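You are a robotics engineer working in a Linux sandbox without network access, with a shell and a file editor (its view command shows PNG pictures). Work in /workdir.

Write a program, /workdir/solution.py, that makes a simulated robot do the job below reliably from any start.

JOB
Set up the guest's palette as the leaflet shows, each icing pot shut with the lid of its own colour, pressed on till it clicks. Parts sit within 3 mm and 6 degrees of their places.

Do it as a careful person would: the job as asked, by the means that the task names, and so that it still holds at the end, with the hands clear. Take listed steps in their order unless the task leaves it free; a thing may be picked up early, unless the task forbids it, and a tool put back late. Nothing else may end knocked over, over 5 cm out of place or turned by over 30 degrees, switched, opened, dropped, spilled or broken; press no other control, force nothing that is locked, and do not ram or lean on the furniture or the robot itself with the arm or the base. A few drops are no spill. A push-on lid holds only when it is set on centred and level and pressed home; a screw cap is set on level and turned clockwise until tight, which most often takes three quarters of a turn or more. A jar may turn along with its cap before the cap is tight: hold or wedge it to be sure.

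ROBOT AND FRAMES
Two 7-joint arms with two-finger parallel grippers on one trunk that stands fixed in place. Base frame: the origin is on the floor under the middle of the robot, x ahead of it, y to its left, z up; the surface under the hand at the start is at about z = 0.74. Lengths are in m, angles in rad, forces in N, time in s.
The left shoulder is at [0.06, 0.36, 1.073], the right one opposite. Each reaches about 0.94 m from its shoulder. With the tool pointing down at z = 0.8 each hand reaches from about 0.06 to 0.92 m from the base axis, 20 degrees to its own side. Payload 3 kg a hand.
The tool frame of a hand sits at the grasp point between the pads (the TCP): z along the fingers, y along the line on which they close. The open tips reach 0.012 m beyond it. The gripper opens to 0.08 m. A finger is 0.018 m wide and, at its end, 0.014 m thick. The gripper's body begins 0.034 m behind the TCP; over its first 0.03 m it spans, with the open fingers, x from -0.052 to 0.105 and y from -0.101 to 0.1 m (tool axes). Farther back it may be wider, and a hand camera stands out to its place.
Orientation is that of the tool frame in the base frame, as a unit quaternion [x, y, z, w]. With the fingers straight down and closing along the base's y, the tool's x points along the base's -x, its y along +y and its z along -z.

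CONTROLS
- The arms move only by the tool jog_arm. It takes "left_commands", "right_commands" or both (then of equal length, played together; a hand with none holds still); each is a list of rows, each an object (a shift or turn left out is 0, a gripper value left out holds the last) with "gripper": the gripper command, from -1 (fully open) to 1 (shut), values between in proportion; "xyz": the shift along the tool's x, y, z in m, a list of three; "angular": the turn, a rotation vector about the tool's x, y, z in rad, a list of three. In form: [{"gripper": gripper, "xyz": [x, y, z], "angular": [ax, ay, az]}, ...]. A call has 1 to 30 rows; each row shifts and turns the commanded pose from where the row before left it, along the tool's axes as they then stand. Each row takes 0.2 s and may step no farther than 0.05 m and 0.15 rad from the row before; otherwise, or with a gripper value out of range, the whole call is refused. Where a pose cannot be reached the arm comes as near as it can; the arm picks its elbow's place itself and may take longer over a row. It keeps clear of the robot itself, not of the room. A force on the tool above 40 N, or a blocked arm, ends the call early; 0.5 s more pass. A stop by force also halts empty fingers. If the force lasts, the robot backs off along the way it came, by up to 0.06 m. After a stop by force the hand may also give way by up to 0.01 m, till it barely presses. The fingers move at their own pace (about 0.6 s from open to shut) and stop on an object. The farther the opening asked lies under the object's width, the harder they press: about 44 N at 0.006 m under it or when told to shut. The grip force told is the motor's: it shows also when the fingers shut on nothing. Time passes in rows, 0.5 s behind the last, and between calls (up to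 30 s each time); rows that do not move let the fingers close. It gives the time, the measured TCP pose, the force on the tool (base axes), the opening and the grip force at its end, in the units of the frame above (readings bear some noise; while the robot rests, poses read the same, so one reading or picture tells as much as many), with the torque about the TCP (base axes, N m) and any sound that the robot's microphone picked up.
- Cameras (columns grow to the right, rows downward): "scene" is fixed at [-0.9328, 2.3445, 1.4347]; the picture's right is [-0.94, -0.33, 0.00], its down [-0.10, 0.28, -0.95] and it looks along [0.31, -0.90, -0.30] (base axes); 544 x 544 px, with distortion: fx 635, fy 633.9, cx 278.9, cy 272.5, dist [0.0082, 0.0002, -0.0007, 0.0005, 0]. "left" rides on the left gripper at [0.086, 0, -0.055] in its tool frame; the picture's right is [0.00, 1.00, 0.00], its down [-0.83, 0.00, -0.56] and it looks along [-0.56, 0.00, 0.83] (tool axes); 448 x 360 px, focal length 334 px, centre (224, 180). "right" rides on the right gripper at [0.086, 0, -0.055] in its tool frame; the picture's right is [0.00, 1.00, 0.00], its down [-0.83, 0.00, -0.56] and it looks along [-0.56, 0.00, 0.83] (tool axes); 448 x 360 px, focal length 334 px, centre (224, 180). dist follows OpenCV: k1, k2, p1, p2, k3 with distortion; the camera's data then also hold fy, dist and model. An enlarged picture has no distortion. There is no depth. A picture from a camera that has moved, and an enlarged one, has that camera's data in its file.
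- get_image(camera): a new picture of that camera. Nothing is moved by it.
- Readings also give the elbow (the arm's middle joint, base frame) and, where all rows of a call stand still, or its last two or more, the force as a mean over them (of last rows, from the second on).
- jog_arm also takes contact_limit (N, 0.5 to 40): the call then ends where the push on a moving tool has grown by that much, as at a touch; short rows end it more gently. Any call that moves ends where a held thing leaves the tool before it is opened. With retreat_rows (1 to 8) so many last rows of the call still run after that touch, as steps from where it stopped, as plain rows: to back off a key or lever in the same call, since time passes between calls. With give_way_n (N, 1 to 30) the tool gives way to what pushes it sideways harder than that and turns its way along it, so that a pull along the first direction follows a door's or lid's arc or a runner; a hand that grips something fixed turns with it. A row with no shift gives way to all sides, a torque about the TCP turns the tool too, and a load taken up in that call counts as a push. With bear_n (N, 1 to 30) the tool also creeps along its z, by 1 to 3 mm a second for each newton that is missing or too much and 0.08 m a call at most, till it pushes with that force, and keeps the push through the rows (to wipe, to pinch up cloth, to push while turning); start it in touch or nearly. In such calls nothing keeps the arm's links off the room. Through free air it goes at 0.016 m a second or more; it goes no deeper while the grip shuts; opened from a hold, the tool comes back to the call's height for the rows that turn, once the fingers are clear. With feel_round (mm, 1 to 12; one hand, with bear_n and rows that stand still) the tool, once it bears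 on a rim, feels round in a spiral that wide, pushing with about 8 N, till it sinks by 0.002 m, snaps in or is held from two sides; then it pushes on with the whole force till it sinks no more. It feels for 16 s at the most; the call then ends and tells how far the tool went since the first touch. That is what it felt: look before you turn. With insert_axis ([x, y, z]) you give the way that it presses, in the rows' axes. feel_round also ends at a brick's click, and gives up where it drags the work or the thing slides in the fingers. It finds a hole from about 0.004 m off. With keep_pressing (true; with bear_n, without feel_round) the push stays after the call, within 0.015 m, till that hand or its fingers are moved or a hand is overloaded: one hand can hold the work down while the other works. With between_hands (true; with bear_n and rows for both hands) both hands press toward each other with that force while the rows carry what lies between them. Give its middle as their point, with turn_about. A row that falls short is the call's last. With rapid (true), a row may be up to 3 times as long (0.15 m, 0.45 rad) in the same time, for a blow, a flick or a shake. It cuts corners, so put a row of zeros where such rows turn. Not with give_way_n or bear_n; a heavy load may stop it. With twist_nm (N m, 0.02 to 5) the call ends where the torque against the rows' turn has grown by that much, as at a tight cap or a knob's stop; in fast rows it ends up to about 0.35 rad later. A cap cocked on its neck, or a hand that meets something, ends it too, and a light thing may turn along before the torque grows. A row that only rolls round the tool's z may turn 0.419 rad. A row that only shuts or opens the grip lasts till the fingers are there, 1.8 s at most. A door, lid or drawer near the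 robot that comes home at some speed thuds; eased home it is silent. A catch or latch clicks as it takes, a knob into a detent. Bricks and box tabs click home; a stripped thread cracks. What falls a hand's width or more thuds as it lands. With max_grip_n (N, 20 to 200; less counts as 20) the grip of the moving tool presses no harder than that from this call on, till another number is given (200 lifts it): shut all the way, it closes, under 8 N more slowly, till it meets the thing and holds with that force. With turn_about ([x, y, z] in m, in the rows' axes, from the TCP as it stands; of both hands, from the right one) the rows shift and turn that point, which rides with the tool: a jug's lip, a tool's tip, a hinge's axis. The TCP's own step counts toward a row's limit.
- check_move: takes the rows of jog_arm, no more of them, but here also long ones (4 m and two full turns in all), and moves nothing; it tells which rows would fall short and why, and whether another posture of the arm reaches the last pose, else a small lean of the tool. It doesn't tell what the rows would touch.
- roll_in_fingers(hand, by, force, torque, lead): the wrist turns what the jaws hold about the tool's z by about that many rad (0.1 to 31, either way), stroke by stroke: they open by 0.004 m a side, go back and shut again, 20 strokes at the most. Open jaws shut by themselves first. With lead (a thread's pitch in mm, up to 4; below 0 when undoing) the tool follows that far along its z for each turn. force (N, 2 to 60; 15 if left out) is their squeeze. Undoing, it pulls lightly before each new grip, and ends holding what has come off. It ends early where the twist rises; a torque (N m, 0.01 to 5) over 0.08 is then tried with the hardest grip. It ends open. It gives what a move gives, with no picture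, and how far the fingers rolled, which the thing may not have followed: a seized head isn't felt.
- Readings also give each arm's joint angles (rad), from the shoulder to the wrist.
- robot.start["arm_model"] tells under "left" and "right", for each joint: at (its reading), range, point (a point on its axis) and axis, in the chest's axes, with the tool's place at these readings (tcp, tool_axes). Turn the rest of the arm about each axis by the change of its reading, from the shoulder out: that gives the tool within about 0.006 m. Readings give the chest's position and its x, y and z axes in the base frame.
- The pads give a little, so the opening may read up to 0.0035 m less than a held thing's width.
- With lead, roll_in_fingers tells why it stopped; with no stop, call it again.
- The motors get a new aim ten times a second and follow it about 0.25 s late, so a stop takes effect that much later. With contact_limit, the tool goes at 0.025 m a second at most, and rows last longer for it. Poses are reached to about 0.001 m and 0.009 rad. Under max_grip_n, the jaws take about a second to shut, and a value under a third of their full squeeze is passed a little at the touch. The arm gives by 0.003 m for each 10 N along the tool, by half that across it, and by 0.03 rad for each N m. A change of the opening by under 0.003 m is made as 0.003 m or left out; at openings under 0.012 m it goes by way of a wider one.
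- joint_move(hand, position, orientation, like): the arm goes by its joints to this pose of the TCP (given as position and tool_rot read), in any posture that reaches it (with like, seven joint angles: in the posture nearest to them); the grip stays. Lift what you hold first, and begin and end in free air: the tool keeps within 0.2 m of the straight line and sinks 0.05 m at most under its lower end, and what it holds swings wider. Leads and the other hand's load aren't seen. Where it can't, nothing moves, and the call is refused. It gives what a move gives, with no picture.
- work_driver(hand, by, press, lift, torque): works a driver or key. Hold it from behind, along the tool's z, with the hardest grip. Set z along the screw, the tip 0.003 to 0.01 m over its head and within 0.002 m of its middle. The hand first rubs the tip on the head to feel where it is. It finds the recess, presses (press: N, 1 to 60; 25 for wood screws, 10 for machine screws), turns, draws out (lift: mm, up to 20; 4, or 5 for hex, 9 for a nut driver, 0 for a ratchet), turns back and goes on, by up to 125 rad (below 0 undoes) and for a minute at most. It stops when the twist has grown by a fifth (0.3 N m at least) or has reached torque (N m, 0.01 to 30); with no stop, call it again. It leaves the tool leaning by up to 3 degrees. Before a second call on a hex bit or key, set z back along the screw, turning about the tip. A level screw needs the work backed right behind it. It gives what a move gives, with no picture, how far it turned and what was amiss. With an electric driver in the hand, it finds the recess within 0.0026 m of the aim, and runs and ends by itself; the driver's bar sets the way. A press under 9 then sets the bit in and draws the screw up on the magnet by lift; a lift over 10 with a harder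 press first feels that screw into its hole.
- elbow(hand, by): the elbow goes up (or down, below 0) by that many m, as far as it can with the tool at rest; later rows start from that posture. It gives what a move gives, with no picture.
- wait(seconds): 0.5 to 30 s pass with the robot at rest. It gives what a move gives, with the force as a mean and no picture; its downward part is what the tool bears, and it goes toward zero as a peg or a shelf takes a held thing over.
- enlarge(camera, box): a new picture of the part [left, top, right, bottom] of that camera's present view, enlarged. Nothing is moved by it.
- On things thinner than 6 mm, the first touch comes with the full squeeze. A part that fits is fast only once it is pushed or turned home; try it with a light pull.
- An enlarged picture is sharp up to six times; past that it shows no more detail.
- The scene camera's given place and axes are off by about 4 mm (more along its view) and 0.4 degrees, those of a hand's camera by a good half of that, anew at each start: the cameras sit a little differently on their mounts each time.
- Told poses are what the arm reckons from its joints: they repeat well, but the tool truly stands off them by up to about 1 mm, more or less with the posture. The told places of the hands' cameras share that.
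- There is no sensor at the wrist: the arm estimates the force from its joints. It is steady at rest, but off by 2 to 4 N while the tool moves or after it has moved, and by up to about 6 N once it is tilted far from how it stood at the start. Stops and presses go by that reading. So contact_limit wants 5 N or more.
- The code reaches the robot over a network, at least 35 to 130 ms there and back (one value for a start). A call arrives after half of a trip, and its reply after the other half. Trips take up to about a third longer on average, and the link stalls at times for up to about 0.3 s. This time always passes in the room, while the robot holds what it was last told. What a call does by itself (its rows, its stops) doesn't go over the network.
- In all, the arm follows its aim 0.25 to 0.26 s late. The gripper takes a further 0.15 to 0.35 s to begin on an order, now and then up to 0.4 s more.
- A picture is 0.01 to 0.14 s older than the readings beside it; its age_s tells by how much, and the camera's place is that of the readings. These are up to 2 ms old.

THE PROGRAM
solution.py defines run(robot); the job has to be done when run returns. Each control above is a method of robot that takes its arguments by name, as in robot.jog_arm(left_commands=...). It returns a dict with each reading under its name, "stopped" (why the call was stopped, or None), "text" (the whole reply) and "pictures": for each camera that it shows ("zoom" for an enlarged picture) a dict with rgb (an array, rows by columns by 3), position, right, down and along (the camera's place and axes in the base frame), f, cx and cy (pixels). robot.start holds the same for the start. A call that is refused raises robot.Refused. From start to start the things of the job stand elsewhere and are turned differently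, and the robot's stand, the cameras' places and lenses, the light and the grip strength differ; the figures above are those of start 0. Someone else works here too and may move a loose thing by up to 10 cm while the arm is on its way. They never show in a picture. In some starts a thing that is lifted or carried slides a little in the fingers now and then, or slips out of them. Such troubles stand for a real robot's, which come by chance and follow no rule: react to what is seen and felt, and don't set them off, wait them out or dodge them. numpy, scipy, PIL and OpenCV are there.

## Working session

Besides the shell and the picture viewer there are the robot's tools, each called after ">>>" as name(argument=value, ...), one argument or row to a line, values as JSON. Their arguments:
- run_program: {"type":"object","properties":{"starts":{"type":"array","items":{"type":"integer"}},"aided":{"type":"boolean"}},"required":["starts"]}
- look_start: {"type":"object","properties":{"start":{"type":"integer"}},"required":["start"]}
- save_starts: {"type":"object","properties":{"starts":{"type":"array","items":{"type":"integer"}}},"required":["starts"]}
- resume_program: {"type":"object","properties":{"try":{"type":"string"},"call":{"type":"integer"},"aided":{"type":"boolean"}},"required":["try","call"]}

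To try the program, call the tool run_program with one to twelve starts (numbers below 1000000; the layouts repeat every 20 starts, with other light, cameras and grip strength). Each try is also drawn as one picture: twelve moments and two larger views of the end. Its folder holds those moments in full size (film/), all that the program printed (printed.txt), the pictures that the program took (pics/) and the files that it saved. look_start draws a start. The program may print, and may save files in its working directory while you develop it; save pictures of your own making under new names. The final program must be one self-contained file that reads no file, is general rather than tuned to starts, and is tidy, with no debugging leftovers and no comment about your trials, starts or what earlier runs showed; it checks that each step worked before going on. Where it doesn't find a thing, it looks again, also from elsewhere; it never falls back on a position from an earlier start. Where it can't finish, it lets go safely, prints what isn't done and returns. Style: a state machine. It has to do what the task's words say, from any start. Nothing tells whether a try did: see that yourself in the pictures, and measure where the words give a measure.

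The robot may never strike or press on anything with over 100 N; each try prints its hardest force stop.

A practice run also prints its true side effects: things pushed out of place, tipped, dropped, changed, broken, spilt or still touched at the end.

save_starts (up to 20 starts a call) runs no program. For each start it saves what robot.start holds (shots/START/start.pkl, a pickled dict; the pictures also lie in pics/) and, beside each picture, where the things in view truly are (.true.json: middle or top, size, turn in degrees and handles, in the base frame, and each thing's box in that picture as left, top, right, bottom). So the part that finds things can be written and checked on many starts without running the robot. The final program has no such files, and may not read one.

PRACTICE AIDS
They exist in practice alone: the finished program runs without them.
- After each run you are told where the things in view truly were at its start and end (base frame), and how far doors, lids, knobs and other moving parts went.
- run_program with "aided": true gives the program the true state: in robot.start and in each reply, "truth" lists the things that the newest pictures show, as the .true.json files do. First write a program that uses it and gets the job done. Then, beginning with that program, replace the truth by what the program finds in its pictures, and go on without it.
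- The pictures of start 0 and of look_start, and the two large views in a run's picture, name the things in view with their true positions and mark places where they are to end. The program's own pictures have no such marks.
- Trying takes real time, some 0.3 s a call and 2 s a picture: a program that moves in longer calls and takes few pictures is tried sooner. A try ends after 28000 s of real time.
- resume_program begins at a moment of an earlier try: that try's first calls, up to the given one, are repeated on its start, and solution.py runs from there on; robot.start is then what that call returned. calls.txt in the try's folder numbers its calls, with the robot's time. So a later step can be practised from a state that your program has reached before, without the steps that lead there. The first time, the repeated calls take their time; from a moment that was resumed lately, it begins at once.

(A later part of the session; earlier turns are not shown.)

```bash
cd /workdir; cat src/b_vision.py
```

```text
# ---------------------------------------------------------------- shapes
# A shape lists the edges that show from an eye, in its own frame, as tuples of:
# points, their tangents, directions that lead out of the material, the material.

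NEAR, FAR = 1, -1


def rim(eye, centre, radius, height, half, material, sign=1, count=40):
    """The near or far half of a level circle (0: all of it); sign -1 if the material lies outside."""
    angle = np.linspace(0, 2 * np.pi, count, endpoint=False)
    radial = np.c_[np.cos(angle), np.sin(angle), np.zeros(count)]
    points = np.r_[centre, height] + radius * radial
    keep = half * np.sum(radial * (eye - points), 1) >= 0
    return points[keep], np.cross(UP, radial[keep]), sign * radial[keep], material


def flanks(eye, centre, low, high, material, sign=1):
    """Both silhouette lines of a cone between low and high, each a (radius, height)."""
    toward = eye[:2] - centre
    share = np.linspace(0.1, 0.9, max(2, int((high[1] - low[1]) / (3 * MM))))[:, None]
    radius, height = ((1 - share) * low + share * np.array(high)).T
    slope = (high[0] - low[0]) / (high[1] - low[1])
    cosine = (low[0] + slope * (eye[2] - low[1])) / (length(toward) + 1e-9)
    if abs(cosine) > 0.9:
        return np.zeros((0, 3)), np.zeros((0, 3)), np.zeros((0, 3)), material
    angle = np.arctan2(toward[1], toward[0]) + np.repeat([1, -1], len(share)) * np.arccos(cosine)
    radial = np.c_[np.cos(angle), np.sin(angle), np.zeros(len(angle))]
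    points = np.r_[centre, 0.0] + np.tile(radius, 2)[:, None] * radial + np.tile(height, 2)[:, None] * UP
    return points, UP + slope * radial, sign * radial, material


def closed_curve(knots_mm, spacing):
    """Points and tangents of the smooth level curve through the knots."""
    knots = np.array(knots_mm + knots_mm[:1]) * MM
    run = np.r_[0, np.cumsum(length(np.diff(knots, axis=0)))]
    spline = CubicSpline(run, np.c_[knots, np.full(len(knots), BOARD)], bc_type="periodic")
    at = np.arange(0, run[-1], spacing)
    return spline(at), unit(spline(at, 1))


class Thing:
    """Something on the table. Its origin is under its middle; if held, its pose is in the tool frame."""

    kind = colour = None
    radius = girth = height = 0.0       # girth is the radius of its main body
    sunk = 0.0                          # how much of it is hidden where it stands at first
    width = grip_at = squeeze = 0.0     # how it is gripped: the opening, the height on it and the force
    edges_at = ()       # rims: (radius, height, half, sign), in mm
    sides_at = ()       # flanks: ((radius, height), (radius, height)), in mm

    def __init__(self, colour=None, pose=None):
        self.colour, self.pose = colour, pose
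        self.holder, self.seated = None, False

    def __str__(self):
        return f"{self.colour} {self.kind}"

    def edges(self, eye):
        middle = np.zeros(2)
        return ([rim(eye, middle, r * MM, z * MM, half, self.colour, sign) for r, z, half, sign in self.edges_at]
                + [flanks(eye, middle, *np.array(side) * MM, self.colour) for side in self.sides_at])

    def columns(self):
        """Upright cylinders (x, y, radius, bottom, top) that stand in for the thing."""
        pose = self.holder.pose @ self.pose if self.holder else self.pose
        if pose.lean < 0.2:
            x, y, _ = pose.apply(UP * self.height / 2)
            return [(x, y, self.radius, pose.p[2], pose.p[2] + self.height)]
        middles = pose.apply(np.linspace(0.15, 0.85, 8)[:, None] * UP * self.height)
        return [(x, y, self.radius, z - self.radius, z + self.radius) for x, y, z in middles]


class Pot(Thing):
    kind, radius, girth, height = "pot", 20 * MM, 20 * MM, 34 * MM
    width, grip_at, squeeze = 39.3 * MM, 29 * MM, 25
    edges_at = ((18.6, 34, NEAR, 1), (18.5, 30.5, FAR, 1), (20, 27, NEAR, -1), (19.5, 0.5, NEAR, 1))
    sides_at = (((19.8, 2), (19.8, 20)),)

    def edges(self, eye):
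        """Seen from steeply above, the glossy wall mirrors the table, and only the icing shows its colour."""
        return super().edges(eye)[:None if length(eye[:2]) > 0.55 * eye[2] else 2]


class Lid(Thing):
    kind, radius, girth, height = "lid", 23 * MM, 23 * MM, 11 * MM
    width, grip_at, squeeze = 45.6 * MM, 6.3 * MM, 40
    edges_at = ((23, 0, NEAR, 1), (22.5, 11, FAR, 1))
    sides_at = (((23, 0), (23, 10)),)


class Shaker(Thing):
    kind, radius, girth, height = "shaker", 15.5 * MM, 15.2 * MM, 60 * MM
    width, grip_at, squeeze = 30.4 * MM, 52 * MM, 25
    edges_at = ((15, 0, NEAR, 1), (15.4, 60, NEAR, 1), (15.4, 60, FAR, 1))
    sides_at = (((15, 2), (15, 46)), ((15.5, 48), (15.5, 59)))

    def edges(self, eye):
        """Having no hue of its own, it is known by any kind of edge."""
        return [(*edge[:3], None) for edge in super().edges(eye)]


class Brush(Thing):
    kind, sunk = "brush", 29 * MM

    def edges(self, eye):
        """In the fingers, the foot tells its lean. Standing, it shows its handle, but no colour from above."""
        middle, edges = np.zeros(2), super().edges(eye)
        if self.holder:
            return [rim(eye, middle, 0.72 * self.girth, 0.3 * MM, NEAR, self.colour)]
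        edges.append(rim(eye, middle, self.girth, self.sunk, NEAR, self.colour))
        lowest = self.sunk if length(eye[:2]) > 0.3 * (eye[2] - self.sunk) else self.height
        return [(*[column[edge[0][:, 2] >= lowest] for column in edge[:3]], edge[3]) for edge in edges]


class FlatBrush(Brush):
    """Its blade lies along its x."""

    radius, girth, height = 10 * MM, 7.3 * MM, 125 * MM
    width, grip_at, squeeze = 8.2 * MM, 98 * MM, 30
    sides_at = (((7.0, 4), (7.0, 66)),)


class RoundBrush(Brush):
    radius, girth, height = 6 * MM, 5.9 * MM, 138 * MM
    width, grip_at, squeeze = 7.7 * MM, 109 * MM, 30
    edges_at = ((4.1, 98, NEAR, -1),)
    sides_at = (((5.6, 4), (5.6, 72)), ((5.6, 72), (4.1, 98)))


class Palette(Thing):
    kind, radius = "palette", 150 * MM
    border = [np.vstack(pair) for pair in zip(closed_curve(OUTLINE, 7 * MM), closed_curve(THUMB_HOLE, 7 * MM))]

    def __init__(self):
        super().__init__("wooden")
        self.filled = set()

    def edges(self, eye):
        points, tangents = self.border
        outward = np.cross(tangents, UP)
        clean = np.sum(outward * (eye - points), 1) < 0
        edges = [(points[clean], tangents[clean], outward[clean], "wood")]
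        for colour, well in WELLS.items():
            x, y, outer, top = np.array(well) * MM
            middle = np.array([x, y])
            edges.append(rim(eye, middle, outer, BOARD, NEAR, "wood", -1, 28))
            edges.append(flanks(eye, middle, (outer, BOARD), (outer, top), "wood", -1))
            if colour not in self.filled:
                edges.append(rim(eye, middle, outer, top, FAR, "wood", -1, 28))
        return edges

    def well(self, colour):
        """The middle of a well's floor, with the palette's axes."""
        return self.pose @ Pose([WELLS[colour][0] * MM, WELLS[colour][1] * MM, BOARD])

    def columns(self):
        return [(*self.well(colour).p[:2], well[2] * MM, TABLE, TABLE + well[3] * MM)
                for colour, well in WELLS.items()]

    def gap(self, points):
        """How far the points lie outside the palette's outline, seen from above."""
        outline = np.array(OUTLINE, np.float32)
        local = self.pose.inverse().apply(np.atleast_2d(points))[:, :2] / MM
        return np.array([-cv2.pointPolygonTest(outline, (float(x), float(y)), True) * MM for x, y in local])


def make_part(kind, colour):
    brush = FlatBrush if colour == "red" else RoundBrush
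    return {"pot": Pot, "lid": Lid, "shaker": Shaker, "brush": brush}[kind](colour)


# ---------------------------------------------------------------- pictures

def camera_pose(picture):
    axes = np.array([picture["right"], picture["down"], picture["along"]], float).T
    return Pose(picture["position"], Rotation.from_matrix(axes).as_matrix())


def sample(image, pixels):
    return ndimage.map_coordinates(image, [pixels[..., 1], pixels[..., 0]], order=1, mode="nearest")


def white_of(rgb):
    """The colour of the bright, nearly grey things in a picture."""
    pixels = rgb[::4, ::4].reshape(-1, 3) + 1.0
    value = pixels.mean(1)
    grey = (pixels.min(1) > 0.8 * pixels.max(1)) & (value > 0.6 * np.percentile(value, 90))
    return np.median(pixels[grey], 0) if grey.sum() > 100 else np.full(3, np.percentile(value, 80))


class View:
    """A picture of a hand camera, with the state of the hand that took it."""

    def __init__(self, picture, hand, white=None):
        self.hand, self.opening = hand, hand.opening
        self.tool = camera_pose(picture) @ hand.told_mount.inverse()
        self.f, self.middle = picture["f"], np.array([picture["cx"], picture["cy"]]) - 0.5
        self.rgb = np.asarray(picture["rgb"])
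        self.size = np.array(self.rgb.shape[1::-1])
        self.white = white_of(self.rgb) if white is None else white
        balanced = np.clip(self.rgb / self.white * 0.75, 0, 1).astype(np.float32)
        lab = cv2.cvtColor(cv2.GaussianBlur(balanced, (0, 0), 0.6), cv2.COLOR_RGB2Lab)
        self.light = lab[..., 0]
        self.tint = (lab[..., 1] + 1j * lab[..., 2]) * 86 / (np.maximum(self.light, 15) + 16)
        self.maps = {}

    @property
    def camera(self):
        return self.tool @ self.hand.mount

    def unlike(self, material):
        """How unlike the material each pixel looks: about 0 on it and 1 on something else."""
        if material not in self.maps:
            if material is None:
                self.maps[material] = 2 * np.log(self.light + 3) + 1j * np.abs(self.tint) / 20
            else:
                hue, chroma = TINTS[material]
                ratio = self.tint * np.exp(-1j * np.radians(hue)) / chroma
                excess = ratio.real - 1
                self.maps[material] = np.hypot(np.where(excess > 0, 0.5, 1) * excess, 1.6 * ratio.imag)
        return self.maps[material]

    def grain(self, blur):
        """How the lightness and the tint change down the picture, evened out, and how strongly in all."""
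        channels = np.dstack([np.log(self.light + 5), self.tint.real / 100, self.tint.imag / 100])
        slopes = np.gradient(cv2.GaussianBlur(channels, (0, 0), sigmaX=1.3, sigmaY=0.6), axis=0)
        slopes /= np.hypot(length(slopes), 0.03)[..., None]
        return cv2.GaussianBlur(np.dstack([slopes, 1.5 * length(slopes) ** 2]).astype(np.float32), (0, 0), blur)

    def pixels(self, in_camera):
        return self.middle + self.f * in_camera[..., :2] / np.maximum(in_camera[..., 2:], 0.01)

    def project(self, points):
        return self.pixels(self.camera.inverse().apply(points))

    def on_level(self, pixels, z):
        """Where the rays through the pixels meet the level z."""
        camera, flat = self.camera, (np.asarray(pixels, float) - self.middle) / self.f
        rays = np.concatenate([flat, np.ones_like(flat[..., :1])], -1) @ camera.R.T
        return camera.p + rays * (z - camera.p[2]) / np.minimum(rays[..., 2:], -0.05)

    def from_above(self, image, corner, cell, shape, z):
        """The image laid on the level z, as a map whose rows go along x, and where it is seen."""
        points = grid(*[corner[i] + cell * np.arange(shape[i]) for i in (0, 1)], [z])
        pixels = self.project(points).astype(np.float32).reshape(*shape, 2)
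        laid = cv2.remap(image.astype(np.float32), pixels[..., 0], pixels[..., 1], cv2.INTER_LINEAR)
        return laid, self.shows(points).reshape(shape)

    def shows(self, points, columns=()):
        """Which points are in the picture, and hidden neither by the fingers nor by the columns."""
        pixels = self.project(points)
        seen = np.all((pixels > 2) & (pixels < self.size - 3), 1)
        eye, local = self.hand.mount.p, self.tool.inverse().apply(points)
        for x in (11 * MM, -11 * MM):
            share = (x - eye[0]) / np.minimum(local[:, 0] - eye[0], -1e-6)
            _, y, z = (eye + share[:, None] * (local - eye)).T
            beside = np.abs(y) - self.opening / 2
            seen &= ~((share < 1) & (z < 14 * MM) & (beside > -1.5 * MM) & (beside < 22 * MM - 0.4 * z))
        rays = self.camera.p - points
        for x, y, radius, bottom, top in columns:
            ends = np.clip((np.array([bottom, top]) - points[:, 2:]) / np.maximum(rays[:, 2:], 1e-6), 0, 1)
            offset = np.array([x, y]) - points[:, :2]
            nearest = np.sum(offset * rays[:, :2], 1) / (np.sum(rays[:, :2] ** 2, 1) + 1e-12)
            nearest = np.clip(nearest, ends[:, 0], ends[:, 1])
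            seen &= (ends[:, 0] == ends[:, 1]) | (length(offset - nearest[:, None] * rays[:, :2]) > radius)
        return seen


# ---------------------------------------------------------------- fitting shapes to pictures

class Outline:
    """The edges of a thing that one view should show."""

    def __init__(self, thing, pose, view, columns):
        self.view = view
        self.tool = Pose() if thing.holder else view.tool       # in the frame of the thing's pose
        self.in_camera = in_camera = (self.tool @ view.hand.mount).inverse() @ pose
        edges = thing.edges(in_camera.inverse().p)
        self.material = edges[0][3]
        points, tangents, outward = (np.vstack([edge[i] for edge in edges]) for i in range(3))
        placed = view.camera @ in_camera
        seen = view.shows(placed.apply(points + outward * MM), columns) & view.shows(placed.apply(points), columns)
        self.points, tangents, outward = points[seen], tangents[seen], outward[seen]
        self.at = view.pixels(in_camera.apply(self.points))
        along = view.pixels(in_camera.apply(self.points + tangents * MM)) - self.at
        out = view.pixels(in_camera.apply(self.points + outward * MM)) - self.at
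        self.normals = unit(np.c_[along[:, 1], -along[:, 0]])
        self.normals *= np.sign(np.sum(self.normals * out, 1))[:, None]
        self.scale = view.f / max(np.median(in_camera.apply(self.points)[:, 2]), 0.05) if seen.any() else 0.0

    def contrast(self, pixels, step):
        """How clearly the material ends at each of the pixels, from 0 to 1."""
        image = self.view.unlike(self.material)
        inner, outer = (sample(image, pixels + side * step * self.normals) for side in (-1, 1))
        if self.material is None:
            return np.clip(np.abs(outer - inner) / 0.5, 0, 1)
        return np.clip((outer - inner) / 0.5, 0, 1) * np.clip(2 - inner / 0.4, 0, 1)

    def find(self, window):
        """The nearest good edge along each normal: its pixel, and whether there is one."""
        reach = window * self.scale + 1.5
        steps = np.arange(-reach - 3, reach + 3.01, 0.5)
        profile = sample(self.view.unlike(self.material), self.at[:, None] + self.normals[:, None] * steps[:, None])
        rise = ndimage.gaussian_filter1d(profile, 2.0, axis=1, order=1)
        if self.material is None:
            rise, inside = np.abs(rise), 1
        else:
            inside = np.clip(2.2 - np.roll(profile, 5, 1) / 0.4, 0, 1)
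        merit = np.minimum(rise, 0.1 + 0.2 * rise) * inside
        peak = (rise >= np.roll(rise, 1, 1)) & (rise > np.roll(rise, -1, 1)) & (np.abs(steps) <= reach)
        merit = merit * peak * np.exp(-0.5 * (steps / reach) ** 2)
        row, best = np.arange(len(rise)), np.clip(merit.argmax(1), 1, len(steps) - 2)
        before, top, after = (rise[row, best + i] for i in (-1, 0, 1))
        offset = steps[best] + 0.25 * (before - after) / np.minimum(before - 2 * top + after, -1e-9)
        found = merit[row, best] > 0.02
        return self.at + self.normals * np.where(found, offset, 0)[:, None], found


def outlines(thing, pose, views, columns):
    return [line for line in (Outline(thing, pose, view, columns) for view in views) if len(line.points) >= 8]


def search(thing, pose, views, changes, step, columns=()):
    """The best of the poses that differ from the given one by one of the changes, which lie a step apart."""
    pivot, scores = UP * thing.grip_at, np.zeros(len(changes))
    for line in outlines(thing, pose, views, columns):
        points = np.einsum("kij,nj->kni", turn(changes[:, 3:]), line.points - pivot) + pivot + changes[:, None, :3]
        pixels = line.view.pixels(line.in_camera.apply(points))
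        scores += line.contrast(pixels, max(1.5, 0.7 * step * line.scale)).sum(1)
    return pose.nudged(changes[np.argmax(scores - 1e-3 * length(changes))], pivot)


def fit(thing, pose, views, spread, windows, columns=(), mount_spread=None):
    """Refines a pose, which may change by about the spread, with edges looked for in shrinking windows.

    With a mount_spread, the mount of the camera that took the views is refined along with it.
    """
    start, pivot = pose, UP * thing.grip_at
    hand = views[0].hand
    mount, calibrating = hand.mount, mount_spread is not None
    spread = np.r_[spread, mount_spread] if calibrating else np.array(spread)
    change, free = np.zeros(len(spread)), np.flatnonzero(spread)

    def misses(change, measured):
        moved, errors = start.nudged(change[:6], pivot), []
        for line, pixels, found in measured:
            on_tool = mount.nudged(change[6:]) if calibrating else line.view.hand.mount
            at = line.view.pixels(((line.tool @ on_tool).inverse() @ moved).apply(line.points))
            errors.append(np.sum((at - pixels) * line.normals, 1)[found] / (0.5 + 0.15 * MM * line.scale))
        return np.concatenate(errors)

    for window in windows:
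        measured = [(line, *line.find(window)) for line in outlines(thing, pose, views, columns)]
        if sum(found.sum() for _, _, found in measured) < 6:
            break
        for _ in range(3):
            errors = misses(change, measured)
            slopes = np.array([misses(change + 1e-5 * np.eye(len(change))[i], measured) - errors for i in free]).T
            slopes *= 1e5
            weights = 1 / (1 + (errors / max(0.7 * window / MM, 0.7)) ** 2) ** 2
            change[free] -= np.linalg.solve(slopes.T @ (slopes * weights[:, None]) + np.diag(spread[free] ** -2.0),
                                            slopes.T @ (weights * errors) + change[free] / spread[free] ** 2)
        pose = start.nudged(change[:6], pivot)
        if calibrating:
            hand.mount = mount.nudged(change[6:])
    return pose


def support(thing, pose, views, columns=(), slack=0.8 * MM):
    """The share of a thing's edges that the views show where the pose puts them, and how many were tried."""
    hits = [np.zeros(0, bool)]
    for line in outlines(thing, pose, views, columns):
        pixels, found = line.find(slack)
        hits.append(found & (length(pixels - line.at) < slack * line.scale + 0.7))
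    hits = np.concatenate(hits)
    return hits.sum() / max(len(hits), 1), len(hits)


class Likeness:
    """How a part looked in the fingers when it was gripped, to tell later how it has slid."""

    def __init__(self, part, view, columns):
        self.view, self.hold, self.pivot = view, part.pose, UP * part.grip_at
        camera, margin = part.pose.inverse() @ view.hand.mount, 0.7 * MM
        pixels = grid(np.arange(0, view.size[0], round(part.girth / (2.5 * MM))), np.arange(view.size[1]))
        rays = np.c_[(pixels - view.middle) / view.f, np.ones(len(pixels))] @ camera.R.T
        flat = np.sum(rays[:, :2] ** 2, 1)
        nearest = -rays[:, :2] @ camera.p[:2] / flat
        room = ((part.girth + margin) ** 2 - length(camera.p[:2] + nearest[:, None] * rays[:, :2]) ** 2) / flat
        ends = (np.array([part.sunk - margin, part.height + margin]) - camera.p[2]) / (rays[:, 2:] + 1e-9)
        enter = np.maximum(nearest - np.sqrt(np.abs(room)), ends.min(1))
        points = camera.p + enter[:, None] * rays
        seen = (room > 0) & (enter < np.minimum(nearest + np.sqrt(np.abs(room)), ends.max(1)))
        seen &= (np.abs(points[:, 1]) < 0.85 * part.girth) & view.shows((view.tool @ part.pose).apply(points), columns)
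        self.points, self.pixels = points[seen], pixels[seen]

    def match(self, view, changes, blur):
        """For each change of the hold, how well the view agrees with it, up to 1."""
        def described(view, pixels):
            grain = cv2.remap(view.grain(blur), pixels.astype(np.float32), None, cv2.INTER_LINEAR)
            return unit((grain - grain.mean(1, keepdims=True)).reshape(len(pixels), -1))

        points = (self.points - self.pivot) @ turn(-changes[:, 3:]) + self.pivot + changes[:, None, :3]
        pixels = view.pixels((view.hand.mount.inverse() @ self.hold).apply(points))
        return described(view, pixels) @ described(self.view, self.pixels[None])[0]

    def hold_in(self, view):
        """The part's hold in the view, and how well it matches."""
        changes = grid([0], [0], np.arange(-24, 9) * MM, [0], np.arange(-16, 17) * 0.025, [0])
        best = changes[np.argmax(self.match(view, changes, 2.0))]
        for step, blur in ((MM, 1.5), (0.5 * MM, 1.0), (0.2 * MM, 0.6)):
            steps = np.arange(-3, 4) * step
            changes = best + grid(steps, [0], steps, [0], steps * 15, [0])
            scores = self.match(view, changes, blur) - 0.015 * np.abs(changes[:, 0]) / MM
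            best = changes[scores.argmax()]
        kept = self.match(view, np.zeros((1, 6)), 0.6)[0]
        if scores.max() < kept + 0.08:
            return self.hold, kept
        return self.hold.nudged(best, self.pivot), scores.max()
```

```bash
cd /workdir; cat src/c_find.py src/d_stereo.py src/e_scene.py tail.py tv.py dev.py
```

```text
# ---------------------------------------------------------------- finding things

WORK_CORNER, WORK_SIZE = np.array([0.15, -0.8]), np.array([0.95, 1.5])     # the part of the table that is searched
CLOSE_WINDOWS = (2 * MM, MM, 0.7 * MM)


def shifts(reach, step):
    """Level shifts up to the reach, as changes of a pose."""
    steps = np.arange(-reach, reach + step / 2, step)
    return grid(steps, steps, [0], [0], [0], [0])


def spot_palette(palette, views, columns=()):
    """Looks for the palette's outline all over the table, at every turn; gives its pose or None."""
    cell, half = 4 * MM, 45
    shape = tuple((WORK_SIZE / cell).astype(int))
    votes, counts = np.zeros(shape, np.float32), np.zeros(shape, np.float32)
    for view in views:
        wood, seen = view.from_above(view.unlike("wood") < 0.45, WORK_CORNER, cell, shape, TABLE + BOARD)
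        votes += (2 * wood - 1) * seen
        counts += seen
    votes /= np.maximum(counts, 1)
    best = (-np.inf, None)
    for yaw in np.radians(np.arange(0, 360, 4)):
        def drawn(knots):
            corners = (np.array(knots) * MM @ turn_z(yaw)[:2, :2].T / cell + half)[:, ::-1]
            return cv2.fillPoly(np.zeros((2 * half + 1,) * 2, np.float32), [np.rint(corners).astype(np.int32)], 1)
        board = drawn(OUTLINE) - drawn(THUMB_HOLE)
        scores = cv2.filter2D(votes, -1, 2 * board - cv2.dilate(board, np.ones((11, 11))))
        if scores.max() > best[0]:
            place = WORK_CORNER + cell * np.array(np.unravel_index(scores.argmax(), shape))
            best = (scores.max(), Pose([*place, TABLE], turn_z(yaw)))
    steps = np.arange(-8, 9, 2) * MM
    pose = search(palette, best[1], views, grid(steps, steps, [0], [0], [0], np.arange(-4, 5) * 0.02), 3 * MM, columns)
    pose = fit(palette, pose, views, (0.02, 0.02, 0, 0, 0, 0.1), (5 * MM, 3 * MM), columns)
    share, count = support(palette, pose, views, columns, 3 * MM)
    return pose if share > 0.55 and count > 100 else None


def blob_places(part, view, z):
    """Where patches of the part's colour and about its size would stand."""
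    mask = cv2.morphologyEx((view.unlike(part.colour) < 0.42).astype(np.uint8), cv2.MORPH_OPEN, np.ones((3, 3)))
    _, _, boxes, middles = cv2.connectedComponentsWithStats(mask)
    level = z + {"pot": 26 * MM, "lid": 8 * MM, "brush": 58 * MM}[part.kind]
    places = view.on_level(middles[1:], level)
    areas = boxes[1:, cv2.CC_STAT_AREA] * (length(places - view.camera.p) / view.f / MM) ** 2
    least, most = (60, 1600) if part.kind == "brush" else (500, 5000)
    inside = np.all((places[:, :2] > WORK_CORNER) & (places[:, :2] < WORK_CORNER + WORK_SIZE), 1)
    return [place[:2] for place in places[(areas > least) & (areas < most) & inside]]


def hole_pattern(angle):
    """A shaker's top at a cell a mm: six dark holes, with zero mean and unit length."""
    cells = grid(np.arange(-12, 13), np.arange(-12, 13)) @ [1, 1j]
    holes = 8 * np.exp(1j * (angle + np.arange(6) * np.pi / 3))
    pattern = -np.exp(-np.abs(cells[:, None] - holes) ** 2 / 4).sum(1)
    disc = np.abs(cells) < 12.3
    return unit((pattern - pattern[disc].mean()) * disc).reshape(25, 25).astype(np.float32)


def cap_likeness(shaker, view, corner, shape, z):
    """How much each mm of a level map looks like the middle of the shaker's cap, up to 1."""
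    light, seen = view.from_above(view.light, corner, MM, shape, z + shaker.height)
    disc = (hole_pattern(0) != 0).astype(np.float32)
    mean = cv2.filter2D(light, -1, disc / disc.sum())
    energy = cv2.filter2D(light ** 2, -1, disc) - disc.sum() * mean ** 2
    sign, plausible = (1, mean > 45) if shaker.colour == "white" else (-1, mean < 40)
    match = np.max([cv2.filter2D(light, -1, sign * hole_pattern(a)) for a in np.radians(np.arange(0, 60, 10))], 0)
    whole = cv2.erode(seen.astype(np.uint8), disc.astype(np.uint8)) > 0
    return match / np.sqrt(np.maximum(energy, 0) + disc.sum()) * plausible * whole


def cap_places(shaker, view, z):
    corners = view.on_level(grid([0, view.size[0]], [0, view.size[1]]), z + shaker.height)[:, :2]
    low = np.maximum(corners.min(0), WORK_CORNER)
    shape = tuple(((np.minimum(corners.max(0), WORK_CORNER + WORK_SIZE) - low) / MM).astype(int))
    if min(shape) < 30:
        return []
    likeness = cap_likeness(shaker, view, low, shape, z)
    return list(low + MM * np.argwhere((likeness > 0.6) & (likeness == ndimage.maximum_filter(likeness, 21))))


def check_cap(shaker, place, z, views, columns, reach):
    half = int(reach / MM) + 14
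    corner, places, scores = np.array(place) - half * MM, [], []
    for view in views:
        top = np.r_[place, z + shaker.height] + grid([-0.01, 0.01], [-0.01, 0.01], [0])
        if view.shows(top, columns).all():
            likeness = cap_likeness(shaker, view, corner, (2 * half + 1,) * 2, z)[13:-13, 13:-13]
            scores.append(likeness.max())
            if likeness.max() > 0.55:
                peak = np.maximum(likeness - 0.8 * likeness.max(), 0)
                places.append(corner + MM * (np.array(ndimage.center_of_mass(peak)) + 13))
    if not places:
        return None, 0.0
    place = np.median(places, 0)
    agreeing = np.sum(length(np.array(places) - place) < 3 * MM)
    return (Pose([*place, z]), agreeing) if agreeing >= 0.6 * len(scores) else (None, 0.0)


def check_standing(part, place, z, views, columns, reach):
    """Fits the part upright on the level z, within reach of the place; gives its pose or None, and the evidence."""
    if part.kind == "shaker":
        return check_cap(part, place, z, views, columns, reach)
    pose = search(part, Pose([*place, z]), views, shifts(reach, 2 * MM), 2 * MM, columns)
    lean = 0.02 if part.kind == "brush" else 0
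    pose = fit(part, pose, views, (0.02, 0.02, 0, lean, lean, 0), (2.5 * MM, 1.5 * MM, MM), columns)
    share, count = support(part, pose, views, columns)
    return (pose, share * count) if share > 0.6 and count >= 25 else (None, 0.0)


def spot_standing(part, z, views, columns):
    """Looks for the part in all that the views show; gives its best pose or None."""
    places = []
    for view in views:
        for place in (cap_places(part, view, z) if part.kind == "shaker" else blob_places(part, view, z)):
            if all(length(place - known) > 8 * MM for known in places):
                places.append(place)
    reach = {"shaker": 4 * MM, "brush": 20 * MM}.get(part.kind, 12 * MM)
    checked = [check_standing(part, place, z, views, columns, reach) for place in places]
    return max(checked, key=lambda result: result[1], default=(None, 0.0))[0]


def raised_points(views):
    """Points above the table that the first view and all the others, taken close by, agree on."""
    def box(image):
        return cv2.blur(image, (7, 7))

    def standard(image):
        mean = box(image)
        return mean, np.sqrt(np.maximum(box(image * image) - mean * mean, 0))

    def usable(view):
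        pixels = grid(np.arange(0, view.size[1], 4), np.arange(0, view.size[0], 4))[:, ::-1]
        ahead = view.camera.apply(np.c_[(pixels - view.middle) / view.f, np.ones(len(pixels))] * 0.3)
        free = view.shows(ahead).reshape(-1, len(range(0, view.size[0], 4))).astype(np.uint8)
        return cv2.resize(cv2.erode(free, np.ones((3, 3))), tuple(view.size), interpolation=cv2.INTER_NEAREST)

    first, size = views[0], tuple(views[0].size)
    mean, contrast = standard(first.light)
    corners = (grid([0.3, 0.7], [0.3, 0.7]) * first.size).astype(np.float32)
    drop = first.camera.p[2] - TABLE
    levels = first.camera.p[2] - 1 / np.linspace(1 / (drop + 0.85), 1 / (drop - 0.29), 150)
    scores = np.ones((len(levels), *first.light.shape), np.float32)
    for other in views[1:]:
        free = usable(other)
        for score, z in zip(scores, levels):
            warp = cv2.getPerspectiveTransform(other.project(first.on_level(corners, z)).astype(np.float32), corners)
            light = cv2.warpPerspective(other.light, warp, size)
            its_mean, its_contrast = standard(light)
            match = (box(light * first.light) - mean * its_mean) / (contrast * its_contrast + 0.5)
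            np.minimum(score, match * cv2.warpPerspective(free, warp, size, flags=cv2.INTER_NEAREST), out=score)
    best, top = scores.argmax(0), scores.max(0)
    scores[np.abs(np.arange(len(levels))[:, None, None] - best) <= 3] = -1
    good = (top > 0.85) & (1 - scores.max(0) > 2 * (1 - top)) & (contrast > 2) & (usable(first) > 0)
    good &= (levels[best] > TABLE + 15 * MM) & (best < len(levels) - 1)
    patches = np.where(good, best + 1, 0).astype(np.int16)
    cv2.filterSpeckles(patches, 0, 25, 1)
    rows, cols = np.nonzero(patches)
    return first.on_level(np.c_[cols, rows], levels[best[rows, cols], None])


# ---------------------------------------------------------------- what is known of the table

class Scene:
    """The palette, the parts, the brush block, and whatever else stands up from the table."""

    LID_HOME = 25.8 * MM        # the height of a shut lid's lower edge on its pot
    BLOCK_FLOOR, BLOCK_TOP, BLOCK_PITCH = 4 * MM, 33 * MM, 52 * MM

    def __init__(self):
        self.palette = Palette()
        self.parts = {step: make_part(*step) for step in STEPS}
        self.block, self.blade_yaw = [], 0.0
        self.clutter = cKDTree(np.zeros((0, 3)))

    def seat(self, part):
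        """Where the part is to end."""
        return self.palette.well(part.colour).shifted(UP * self.LID_HOME * (part.kind == "lid"))

    def seat_top(self, part):
        """The height at which the part's foot enters its seat."""
        return TABLE + (BOARD + Pot.height if part.kind == "lid" else WELLS[part.colour][3] * MM)

    def floor(self, part):
        """The level on which the part stands before it is taken."""
        return TABLE + self.BLOCK_FLOOR * (part.kind == "brush")

    def set_palette(self, pose):
        """Moves the palette along with all that sits in it."""
        self.palette.pose = pose
        for part in self.parts.values():
            if part.seated:
                part.pose = self.seat(part)

    def set_seated(self, part, seated):
        part.seated = seated
        self.palette.filled = {each.colour for each in self.parts.values() if each.seated}
        self.set_palette(self.palette.pose)

    def note_block(self):
        """Places the block under the brushes; the flat one's blade lies along their line."""
        flat, round_ = self.parts["brush", "red"], self.parts["brush", "blue"]
        standing = [brush for brush in (flat, round_) if brush.pose and not brush.holder and not brush.seated
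                    and brush.pose.lean < 0.2]
        holes = [brush.pose.apply(UP * brush.sunk)[:2] for brush in standing]
        if len(holes) == 2:
            across = holes[0] - holes[1]
            if abs(length(across) - self.BLOCK_PITCH) < 6 * MM:
                self.blade_yaw = np.arctan2(across[1], across[0])
            self.block = [(*hole, 38 * MM, TABLE, TABLE + self.BLOCK_TOP) for hole in holes]
        elif holes and all(length(holes[0] - column[:2]) > 10 * MM for column in self.block):
            self.block = [(*holes[0], 38 * MM + self.BLOCK_PITCH, TABLE, TABLE + self.BLOCK_TOP)]
        if flat in standing:
            flat.pose = flat.pose @ Pose(R=turn_z(self.blade_yaw - flat.pose.yaw))

    def part_columns(self, *but):
        return [column for part in self.parts.values() if part.pose and part not in but for column in part.columns()]

    def columns(self, *but):
        return self.part_columns(*but) + self.palette.columns() + self.block

    def occluders(self, thing):
        """What may hide the edges of the thing."""
        return self.part_columns(thing) if thing.kind in ("palette", "brush") else self.columns(thing)

    def set_clutter(self, points):
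        """Keeps, as solid down to the table, the clumps of points that belong to no known thing."""
        cell = 8 * MM
        points = points[np.all((points[:, :2] > WORK_CORNER) & (points[:, :2] < WORK_CORNER + WORK_SIZE), 1)]
        points = points[gap_to_columns(points, self.columns()) > 14 * MM]
        cells = np.rint((points - [*WORK_CORNER, TABLE]) / cell).astype(int)
        filled = np.zeros(cells.max(0, initial=0) + 1, bool)
        filled[tuple(cells.T)] = True
        clumps, count = ndimage.label(ndimage.binary_dilation(filled, iterations=2))
        real = [label for label in range(1, count + 1)
                if np.sum(filled & (clumps == label)) >= 25 and (clumps[..., :8] == label).any()]
        solid = np.maximum.accumulate((filled & np.isin(clumps, real))[..., ::-1], 2)[..., ::-1]
        self.clutter = cKDTree(np.argwhere(solid) * cell + [*WORK_CORNER, TABLE])

    def gap(self, points, *but):
        """How far each point is from the nearest obstacle, up to 5 cm."""
        clutter = self.clutter.query(points, distance_upper_bound=54 * MM)[0] - 4 * MM
        return np.minimum(np.minimum(clutter, gap_to_columns(points, self.columns(*but))), 50 * MM)


def gap_to_columns(points, columns):
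    gaps = np.full(points.shape[:-1], np.inf)
    for x, y, radius, _, top in columns:
        side, above = np.hypot(points[..., 0] - x, points[..., 1] - y) - radius, points[..., 2] - top
        outside = np.hypot(np.maximum(side, 0), np.maximum(above, 0))
        gaps = np.minimum(gaps, np.where(outside > 0, outside, np.maximum(side, above)))
    return gaps




# ================= development tail =================
import time as _t, traceback as _tb, pickle as _pk
_LOG=open('log.txt','w'); _T0=_t.time()
def log(*a): _LOG.write(' '.join(str(x) for x in a)+'\n'); _LOG.flush()
_print=print
def print(*a):
    log('PRINT',*a)
    if 'is in place' not in str(a[0]): _print(*a)
def mm(v): return np.round(np.array(v,float)*1000,1).tolist()
class Spy:
    def __init__(s,robot): s._r=robot; s.start=robot.start; s.Refused=robot.Refused; s.n=0; s.truth=robot.start.get('truth'); s.clock=0
    def __getattr__(s,name):
        def call(**kw):
            s.n+=1
            r=getattr(s._r,name)(**kw)
            s.clock=r.get('clock',s.clock)
            if r.get('truth') and name=='get_image': s.truth=r['truth']
            if r.get('stopped'): log('  STOP',s.n,name,{k:v for k,v in kw.items() if 'commands' not in k},r['stopped'],[r.get(k+'_contact_force') for k in ('left','right') if k+'_commands' in kw])
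            if r.get('heard'): log('  HEARD',s.n,r['heard'])
            if name=='check_move' and 'every row is in reach' not in r['text']: log('  CHECK',r['text'][:300].replace('\n',' '))
            return r
        return call
_J=None; _VIEWS={}
def _true(part,near):
    T=_J.robot.truth
    if not T: return None
    T=T['things'] if isinstance(T,dict) else T
    nm={'pot':'icing pot','lid':'pot lid','shaker':'sprinkle shaker','palette':'welled palette'}.get(part.kind) or ('flat brush' if part.colour=='red' else 'round brush')
    c=[t for t in T if t['name']==nm]
    return min(c,key=lambda t:length(np.array(t['centre'])-near)) if c else None
def _cmp(part,pose):
    c=pose.apply(UP*(part.height/2 if part.kind!='palette' else .017)); t=_true(part,c)
    return '' if t is None else f"err {mm(c-t['centre'])} tilt {np.degrees(pose.lean):.1f}/{t['tilt']}"
def _wrap_state(name):
    f=getattr(Job,name)
    def g(self):
        log(f"[{self.robot.n} {self.robot.clock:.0f}s {_t.time()-_T0:.0f}r] {name} {self.part} {self.hand.side if self.hand else ''}")
        r=f(self)
        if name=='plan' and r is State.APPROACH:
            p=self.chosen; log(f"  plan {p.hand.side} cost {p.cost:.2f} tilt {np.degrees(np.pi-p.hold.lean):.0f} yaw {np.degrees(wrap(p.pick_yaw)):.0f} {np.degrees(wrap(p.place_yaw)):.0f} at {mm(self.part.pose.p)} spot {p.spot and mm(p.spot.p)}")
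        if name=='approach' and r is State.GRASP: log('  seen',_cmp(self.part,self.part.pose))
        if name=='survey':
            log('  mounts',[(mm(h.told_mount.p),mm(h.mount.p),mm(turn_vector(h.mount.R@h.told_mount.R.T))) for h in self.hands],'pal',mm(self.scene.palette.pose.p),round(np.degrees(self.scene.palette.pose.yaw),2),'missing',[str(p) for p in self.scene.parts.values() if not p.pose])
            np.save('clutter.npy',self.scene.clutter.data)
            _pk.dump(dict(pal=(self.scene.palette.pose.p,self.scene.palette.pose.R),parts={k:p.pose and (p.pose.p,p.pose.R) for k,p in self.scene.parts.items()}),open('scene.pkl','wb'))
        if name in('insert','press'): log('  left',mm(self.height_left()) if self.part.holder else '','F',self.hand.force.tolist(),'w',self.hand.opening)
        return r
    setattr(Job,name,g)
for _s in State:
    if _s is not State.END: _wrap_state(_s.name.lower())
_look=Hand.look
def _look2(self):
    v=_look(self); v.n=_J.robot.n
    P=lambda p:p and (p.p,p.R)
    _VIEWS[v.n]=dict(side=self.side,opening=self.opening,told=P(self.told_mount),mount=P(self.mount),pose=P(self.pose),aim=P(self.aim),truth=_J.robot.truth,part=_J.part and (_J.part.kind,_J.part.colour),pal=P(_J.scene.palette.pose),
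        parts={k:(P(p.pose),p.holder and p.holder.side,p.seated) for k,p in _J.scene.parts.items()},block=_J.scene.block)
    return v
Hand.look=_look2
_tl=Job.track_load
def _tl2(self,view):
    p=self.part; b=p.pose; ok=_tl(self,view); D=b.inverse()@p.pose; d=D.apply(UP*p.grip_at)-UP*p.grip_at
    log(f"  load#{view.n} {'SLID' if ok else 'kept'} by {mm(d)} {np.degrees(turn_vector(D.R)[1]):.1f}deg kin {_cmp(p,view.tool@b)} agr {self.agreement:.2f}",_cmp(p,view.tool@p.pose)); return ok
Job.track_load=_tl2
_fh=Job.note_hold
def _fh2(self,view):
    p=self.part; b=p.pose; _fh(self,view); r=p.pose
    D=b.inverse()@r; log(f"  hold#{view.n} by {mm(D.p)} sup %.2f/%d w {self.hand.opening} f {self.hand.squeeze}"%support(p,r,[view],self.scene.occluders(p),.4*MM),_cmp(p,view.tool@r))
Job.note_hold=_fh2
_tp=Job.track_palette
def _tp2(self,view):
    P=self.scene.palette; a=self.scene.seat(self.part).p if self.part else P.pose.p; ok=_tp(self,view); b=self.scene.seat(self.part).p if self.part else P.pose.p
    log(f"  pal#{view.n} {ok} seatmove {mm(b-a)[:2]} sup %.2f/%d"%support(P,P.pose,[view],self.scene.occluders(P)),_cmp(P,P.pose), 'miss %s'%mm((view.tool@self.part.pose).p-b) if self.part and self.part.holder else ''); return ok
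Job.track_palette=_tp2
Job.MOST_VISITS=10
def run(robot):
    global _J
    _J=Job(Spy(robot))
    try: _J.run()
    except Exception: log(_tb.format_exc()); _print(_tb.format_exc()[-600:])
    finally: _pk.dump(_VIEWS,open('views.pkl','wb')); log('end',_J.robot.n,_J.robot.clock,_t.time()-_T0)
import subprocess; subprocess.run(['python','build.py'])
from dev import *
import core as C
from core import *
np.set_printoptions(precision=2,suppress=True,linewidth=170)
NOM=Pose([0.086,0,-0.055],Rotation.from_matrix(np.array([[0,1,0],[-0.8264,0,-0.5632],[-0.5632,0,0.8264]]).T).as_matrix())
class H:
    def __init__(s,side,start=None):
        s.side=side; s.opening=.08; s.told_mount=NOM
        if start is not None:
            t=Pose(start[side+'_position'],Rotation.from_quat(start[side+'_tool_rot']).as_matrix())
            s.told_mount=t.inverse()@camera_pose(start['pictures'][side])
        s.mount=s.told_mount
import pickle
def hands(s):
    st=pickle.load(open(f'shots/{s%20}/start.pkl','rb'))
    return {k:H(k,st) for k in ('left','right')}
def survey(s):
    h=hands(s); return h,[View(load(f),h['left' if 'left' in f else 'right']) for f in sorted(glob.glob(f'sv/{s}/*.png'))[3:]]
def draw(view,items,k=2,window=1.5e-3,columns=()):
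    im=dots(view.rgb,[],k=k)
    for thing,pose in items:
        for l in outlines(thing,pose,[view],columns):
            px,f=l.find(window); dots(None,px[f],(0,255,0),k,im); dots(None,l.at[f],(255,0,0),k,im); dots(None,l.at[~f],(0,0,255),k,im)
    return im
class Replay:
    def __init__(s,run):
        s.dir=glob.glob(f'runs/{run}*')[0]; s.V=pickle.load(open(s.dir+'/views.pkl','rb')); s.F=dict(zip(s.V,sorted((f for f in glob.glob(s.dir+'/pics/*.png') if not f.split('/')[-1].startswith('000_') and 'zoom' not in f),key=lambda f:int(f.split('/')[-1].split('_')[0]))))
    def get(s,n):
        d=s.V[n]; h=H(d['side']); h.told_mount=Pose(*d['told']); h.mount=Pose(*d['mount']); h.opening=d['opening']; h.pose=Pose(*d['pose'])
        f=s.F[n]; v=View(load(f),h); v.n=n; v.truth=d['truth']
        sc=Scene()
        if d['pal']: sc.palette.pose=Pose(*d['pal'])
        sc.block=d['block']
        for k,(p,holder,seated) in d['parts'].items():
            q=sc.parts[k]; q.pose=p and Pose(*p); q.holder=h if holder else None; q.seated=seated
        sc.palette.filled={q.colour for q in sc.parts.values() if q.seated}
        return v,sc,d['part'] and sc.parts[d['part']]
def gray(m,k=2,scale=150): return cv2.resize(np.dstack([np.clip(m*scale,0,255).astype(np.uint8)]*3),None,fx=k,fy=k)
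import json, glob, numpy as np, cv2
from PIL import Image
def load(path):
    path=path.replace('.png','')
    d=json.load(open(path+'.json'))
    d={k:(np.array(v) if isinstance(v,list) else v) for k,v in d.items()}
    d['rgb']=np.array(Image.open(path+'.png').convert('RGB'))
    return d
def save(img,name,flip=True):
    Image.fromarray(np.ascontiguousarray(img[::-1,::-1] if flip else img)).save(name)
def tile(ims,cols,flip=True):
    ims=[(i[::-1,::-1] if flip else i) for i in ims]
    h=max(i.shape[0] for i in ims); w=max(i.shape[1] for i in ims)
    M=np.zeros((h*((len(ims)+cols-1)//cols),w*cols,3),np.uint8)
    for k,i in enumerate(ims):
        if i.ndim==2: i=np.dstack([i]*3)
        M[(k//cols)*h:(k//cols)*h+i.shape[0],(k%cols)*w:(k%cols)*w+i.shape[1]]=i
    return M
def dots(rgb,uv,col=(255,0,0),k=2,img=None):
    if img is None: img=cv2.resize(rgb,None,fx=k,fy=k,interpolation=cv2.INTER_CUBIC)
    for u,v in uv:
        x,y=int(round((u+.5)*k-.5)),int(round((v+.5)*k-.5))
        if 0<=x<img.shape[1] and 0<=y<img.shape[0]: img[y,x]=col; img[max(y-1,0):y+1,max(x-1,0):x+1]=col
    return img
def truth(s):
    T=[]
    for f in sorted(glob.glob(f'shots/{s}/pics/*.true.json'))+sorted(glob.glob(f'sv/{s}/*.true.json')):
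        for t in json.load(open(f))['things']:
            if not any(t['name']==u['name'] and np.allclose(t['centre'],u['centre'],atol=.002) for u in T): T.append(t)
    return T
```

```bash
cd /workdir; ls runs; for s in 4 6 7 8 9 10 11 12 13; do echo "== $s"; grep -E "PRINT|STOP.*(force|left the|blocked)|^end" runs/012_start$s/log.txt | grep -v "is in place" | grep -v "contact_limit" | cut -c1-200 | head -14; done
```

```text
002_start0
003_start0
004_start0
005_start0
005_start1
005_start2
005_start3
005_start4
005_start5
005_start6
005_start7
005_start8
005_start9
006_start10
006_start11
006_start12
006_start13
006_start14
006_start15
006_start16
006_start17
006_start18
006_start19
007_start0
008_start0
009_start0
010_start0
010_start1
010_start2
010_start3
010_start4
010_start5
011_start2
012_start10
012_start11
012_start12
012_start13
012_start4
012_start6
012_start7
012_start8
012_start9
== 4
  STOP 62 jog_arm {} stopped in row 5 (right hand): the held thing left the tool; the commanded pose is now the measured one [[0.0, 1.5, 0.9]]
PRINT The green pot has slipped out of the fingers.
PRINT Too many tries at CARRY for the teal lid.
PRINT Not done: teal lid, orange lid, purple lid, green lid, pink lid, yellow lid, white shaker, black shaker, red brush, blue brush.
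end 231 327.4 476.810261964798
== 6
PRINT The palette is set up.
end 395 587.5 766.8595805168152
== 7
end 323 448.7 626.7673778533936
== 8
  STOP 341 jog_arm {} stopped in row 5 (left hand): the held thing left the tool; the commanded pose is now the measured one [[0.5, 0.5, 0.3]]
PRINT The white shaker has slipped out of the fingers.
  STOP 356 jog_arm {} stopped in row 2 (left hand): the held thing left the tool; the commanded pose is now the measured one [[0.3, 0.3, 0.2]]
PRINT The white shaker has slipped out of the fingers.
PRINT Too many tries at CARRY for the red brush.
PRINT Not done: red brush, blue brush.
end 424 639.0 810.3092291355133
== 9
end 333 471.5 675.1831421852112
== 10
  STOP 281 jog_arm {} stopped in row 2 (left hand): the held thing left the tool; the commanded pose is now the measured one [[3.4, -0.7, -1.1]]
PRINT The white shaker has slipped out of the fingers.
PRINT The palette is set up.
end 422 657.9 850.3455197811127
== 11
  STOP 77 jog_arm {} stopped in row 2 (right hand): the held thing left the tool; the commanded pose is now the measured one [[1.5, 0.1, -0.8]]
PRINT The pink pot has slipped out of the fingers.
PRINT The palette is set up.
end 374 540.0 733.0728430747986
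== 12
PRINT The yellow pot is not between the fingers as it should be.
  STOP 103 jog_arm {} stopped in row 20 (left hand): the force on the tool passed its limit at 41 N (the readings are from after the stop); the commanded pose is now the measured one [[0.8, -2.0, 5.7]
PRINT No hand has a clear way to take the yellow pot.
PRINT No hand has a clear way to take the teal lid.
PRINT No hand has a clear way to take the teal lid.
PRINT No hand has a clear way to take the teal lid.
PRINT No hand has a clear way to take the teal lid.
PRINT No hand has a clear way to take the teal lid.
PRINT Too many tries at PLAN for the teal lid.
PRINT Not done: teal lid, orange lid, purple lid, green lid, pink lid, yellow lid, white shaker, black shaker, red brush, blue brush.
end 524 391.2 885.7980344295502
== 13
  STOP 63 jog_arm {} stopped in row 1 (right hand): the held thing left the tool; the commanded pose is now the measured one [[-0.1, 0.6, 1.3]]
PRINT The green pot has slipped out of the fingers.
  STOP 119 jog_arm {} stopped in row 8 (right hand): the held thing left the tool; the commanded pose is now the measured one [[-1.0, 0.0, 0.9]]
PRINT The yellow pot has slipped out of the fingers.
  STOP 284 jog_arm {} stopped in row 12 (left hand): the force on the tool passed its limit at 48 N (the readings are from after the stop) (hand on the other arm); the commanded pose is now the measur
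  STOP 285 jog_arm {} stopped in row 2 (left hand): the arm was blocked (hand on the other arm); the commanded pose is now the measured one [[0.2, -1.6, 0.6]]
  STOP 286 jog_arm {} stopped in row 2 (right hand): the arm was blocked (forearm on the other arm); the commanded pose is now the measured one [[0.8, 0.1, 0.4]]
PRINT The yellow pot is nowhere to be seen.
  STOP 287 jog_arm {} stopped in row 4 (left hand): the force on the tool passed its limit at 40 N (the readings are from after the stop); the commanded pose is now the measured one [[-1.2, -1.0, 3.1]
PRINT Not done: yellow pot, teal pot, orange pot, purple pot, teal lid, orange lid, purple lid, green lid, pink lid, yellow lid, white shaker, black shaker, red brush, blue brush.
end 287 492.8 604.890739440918
```

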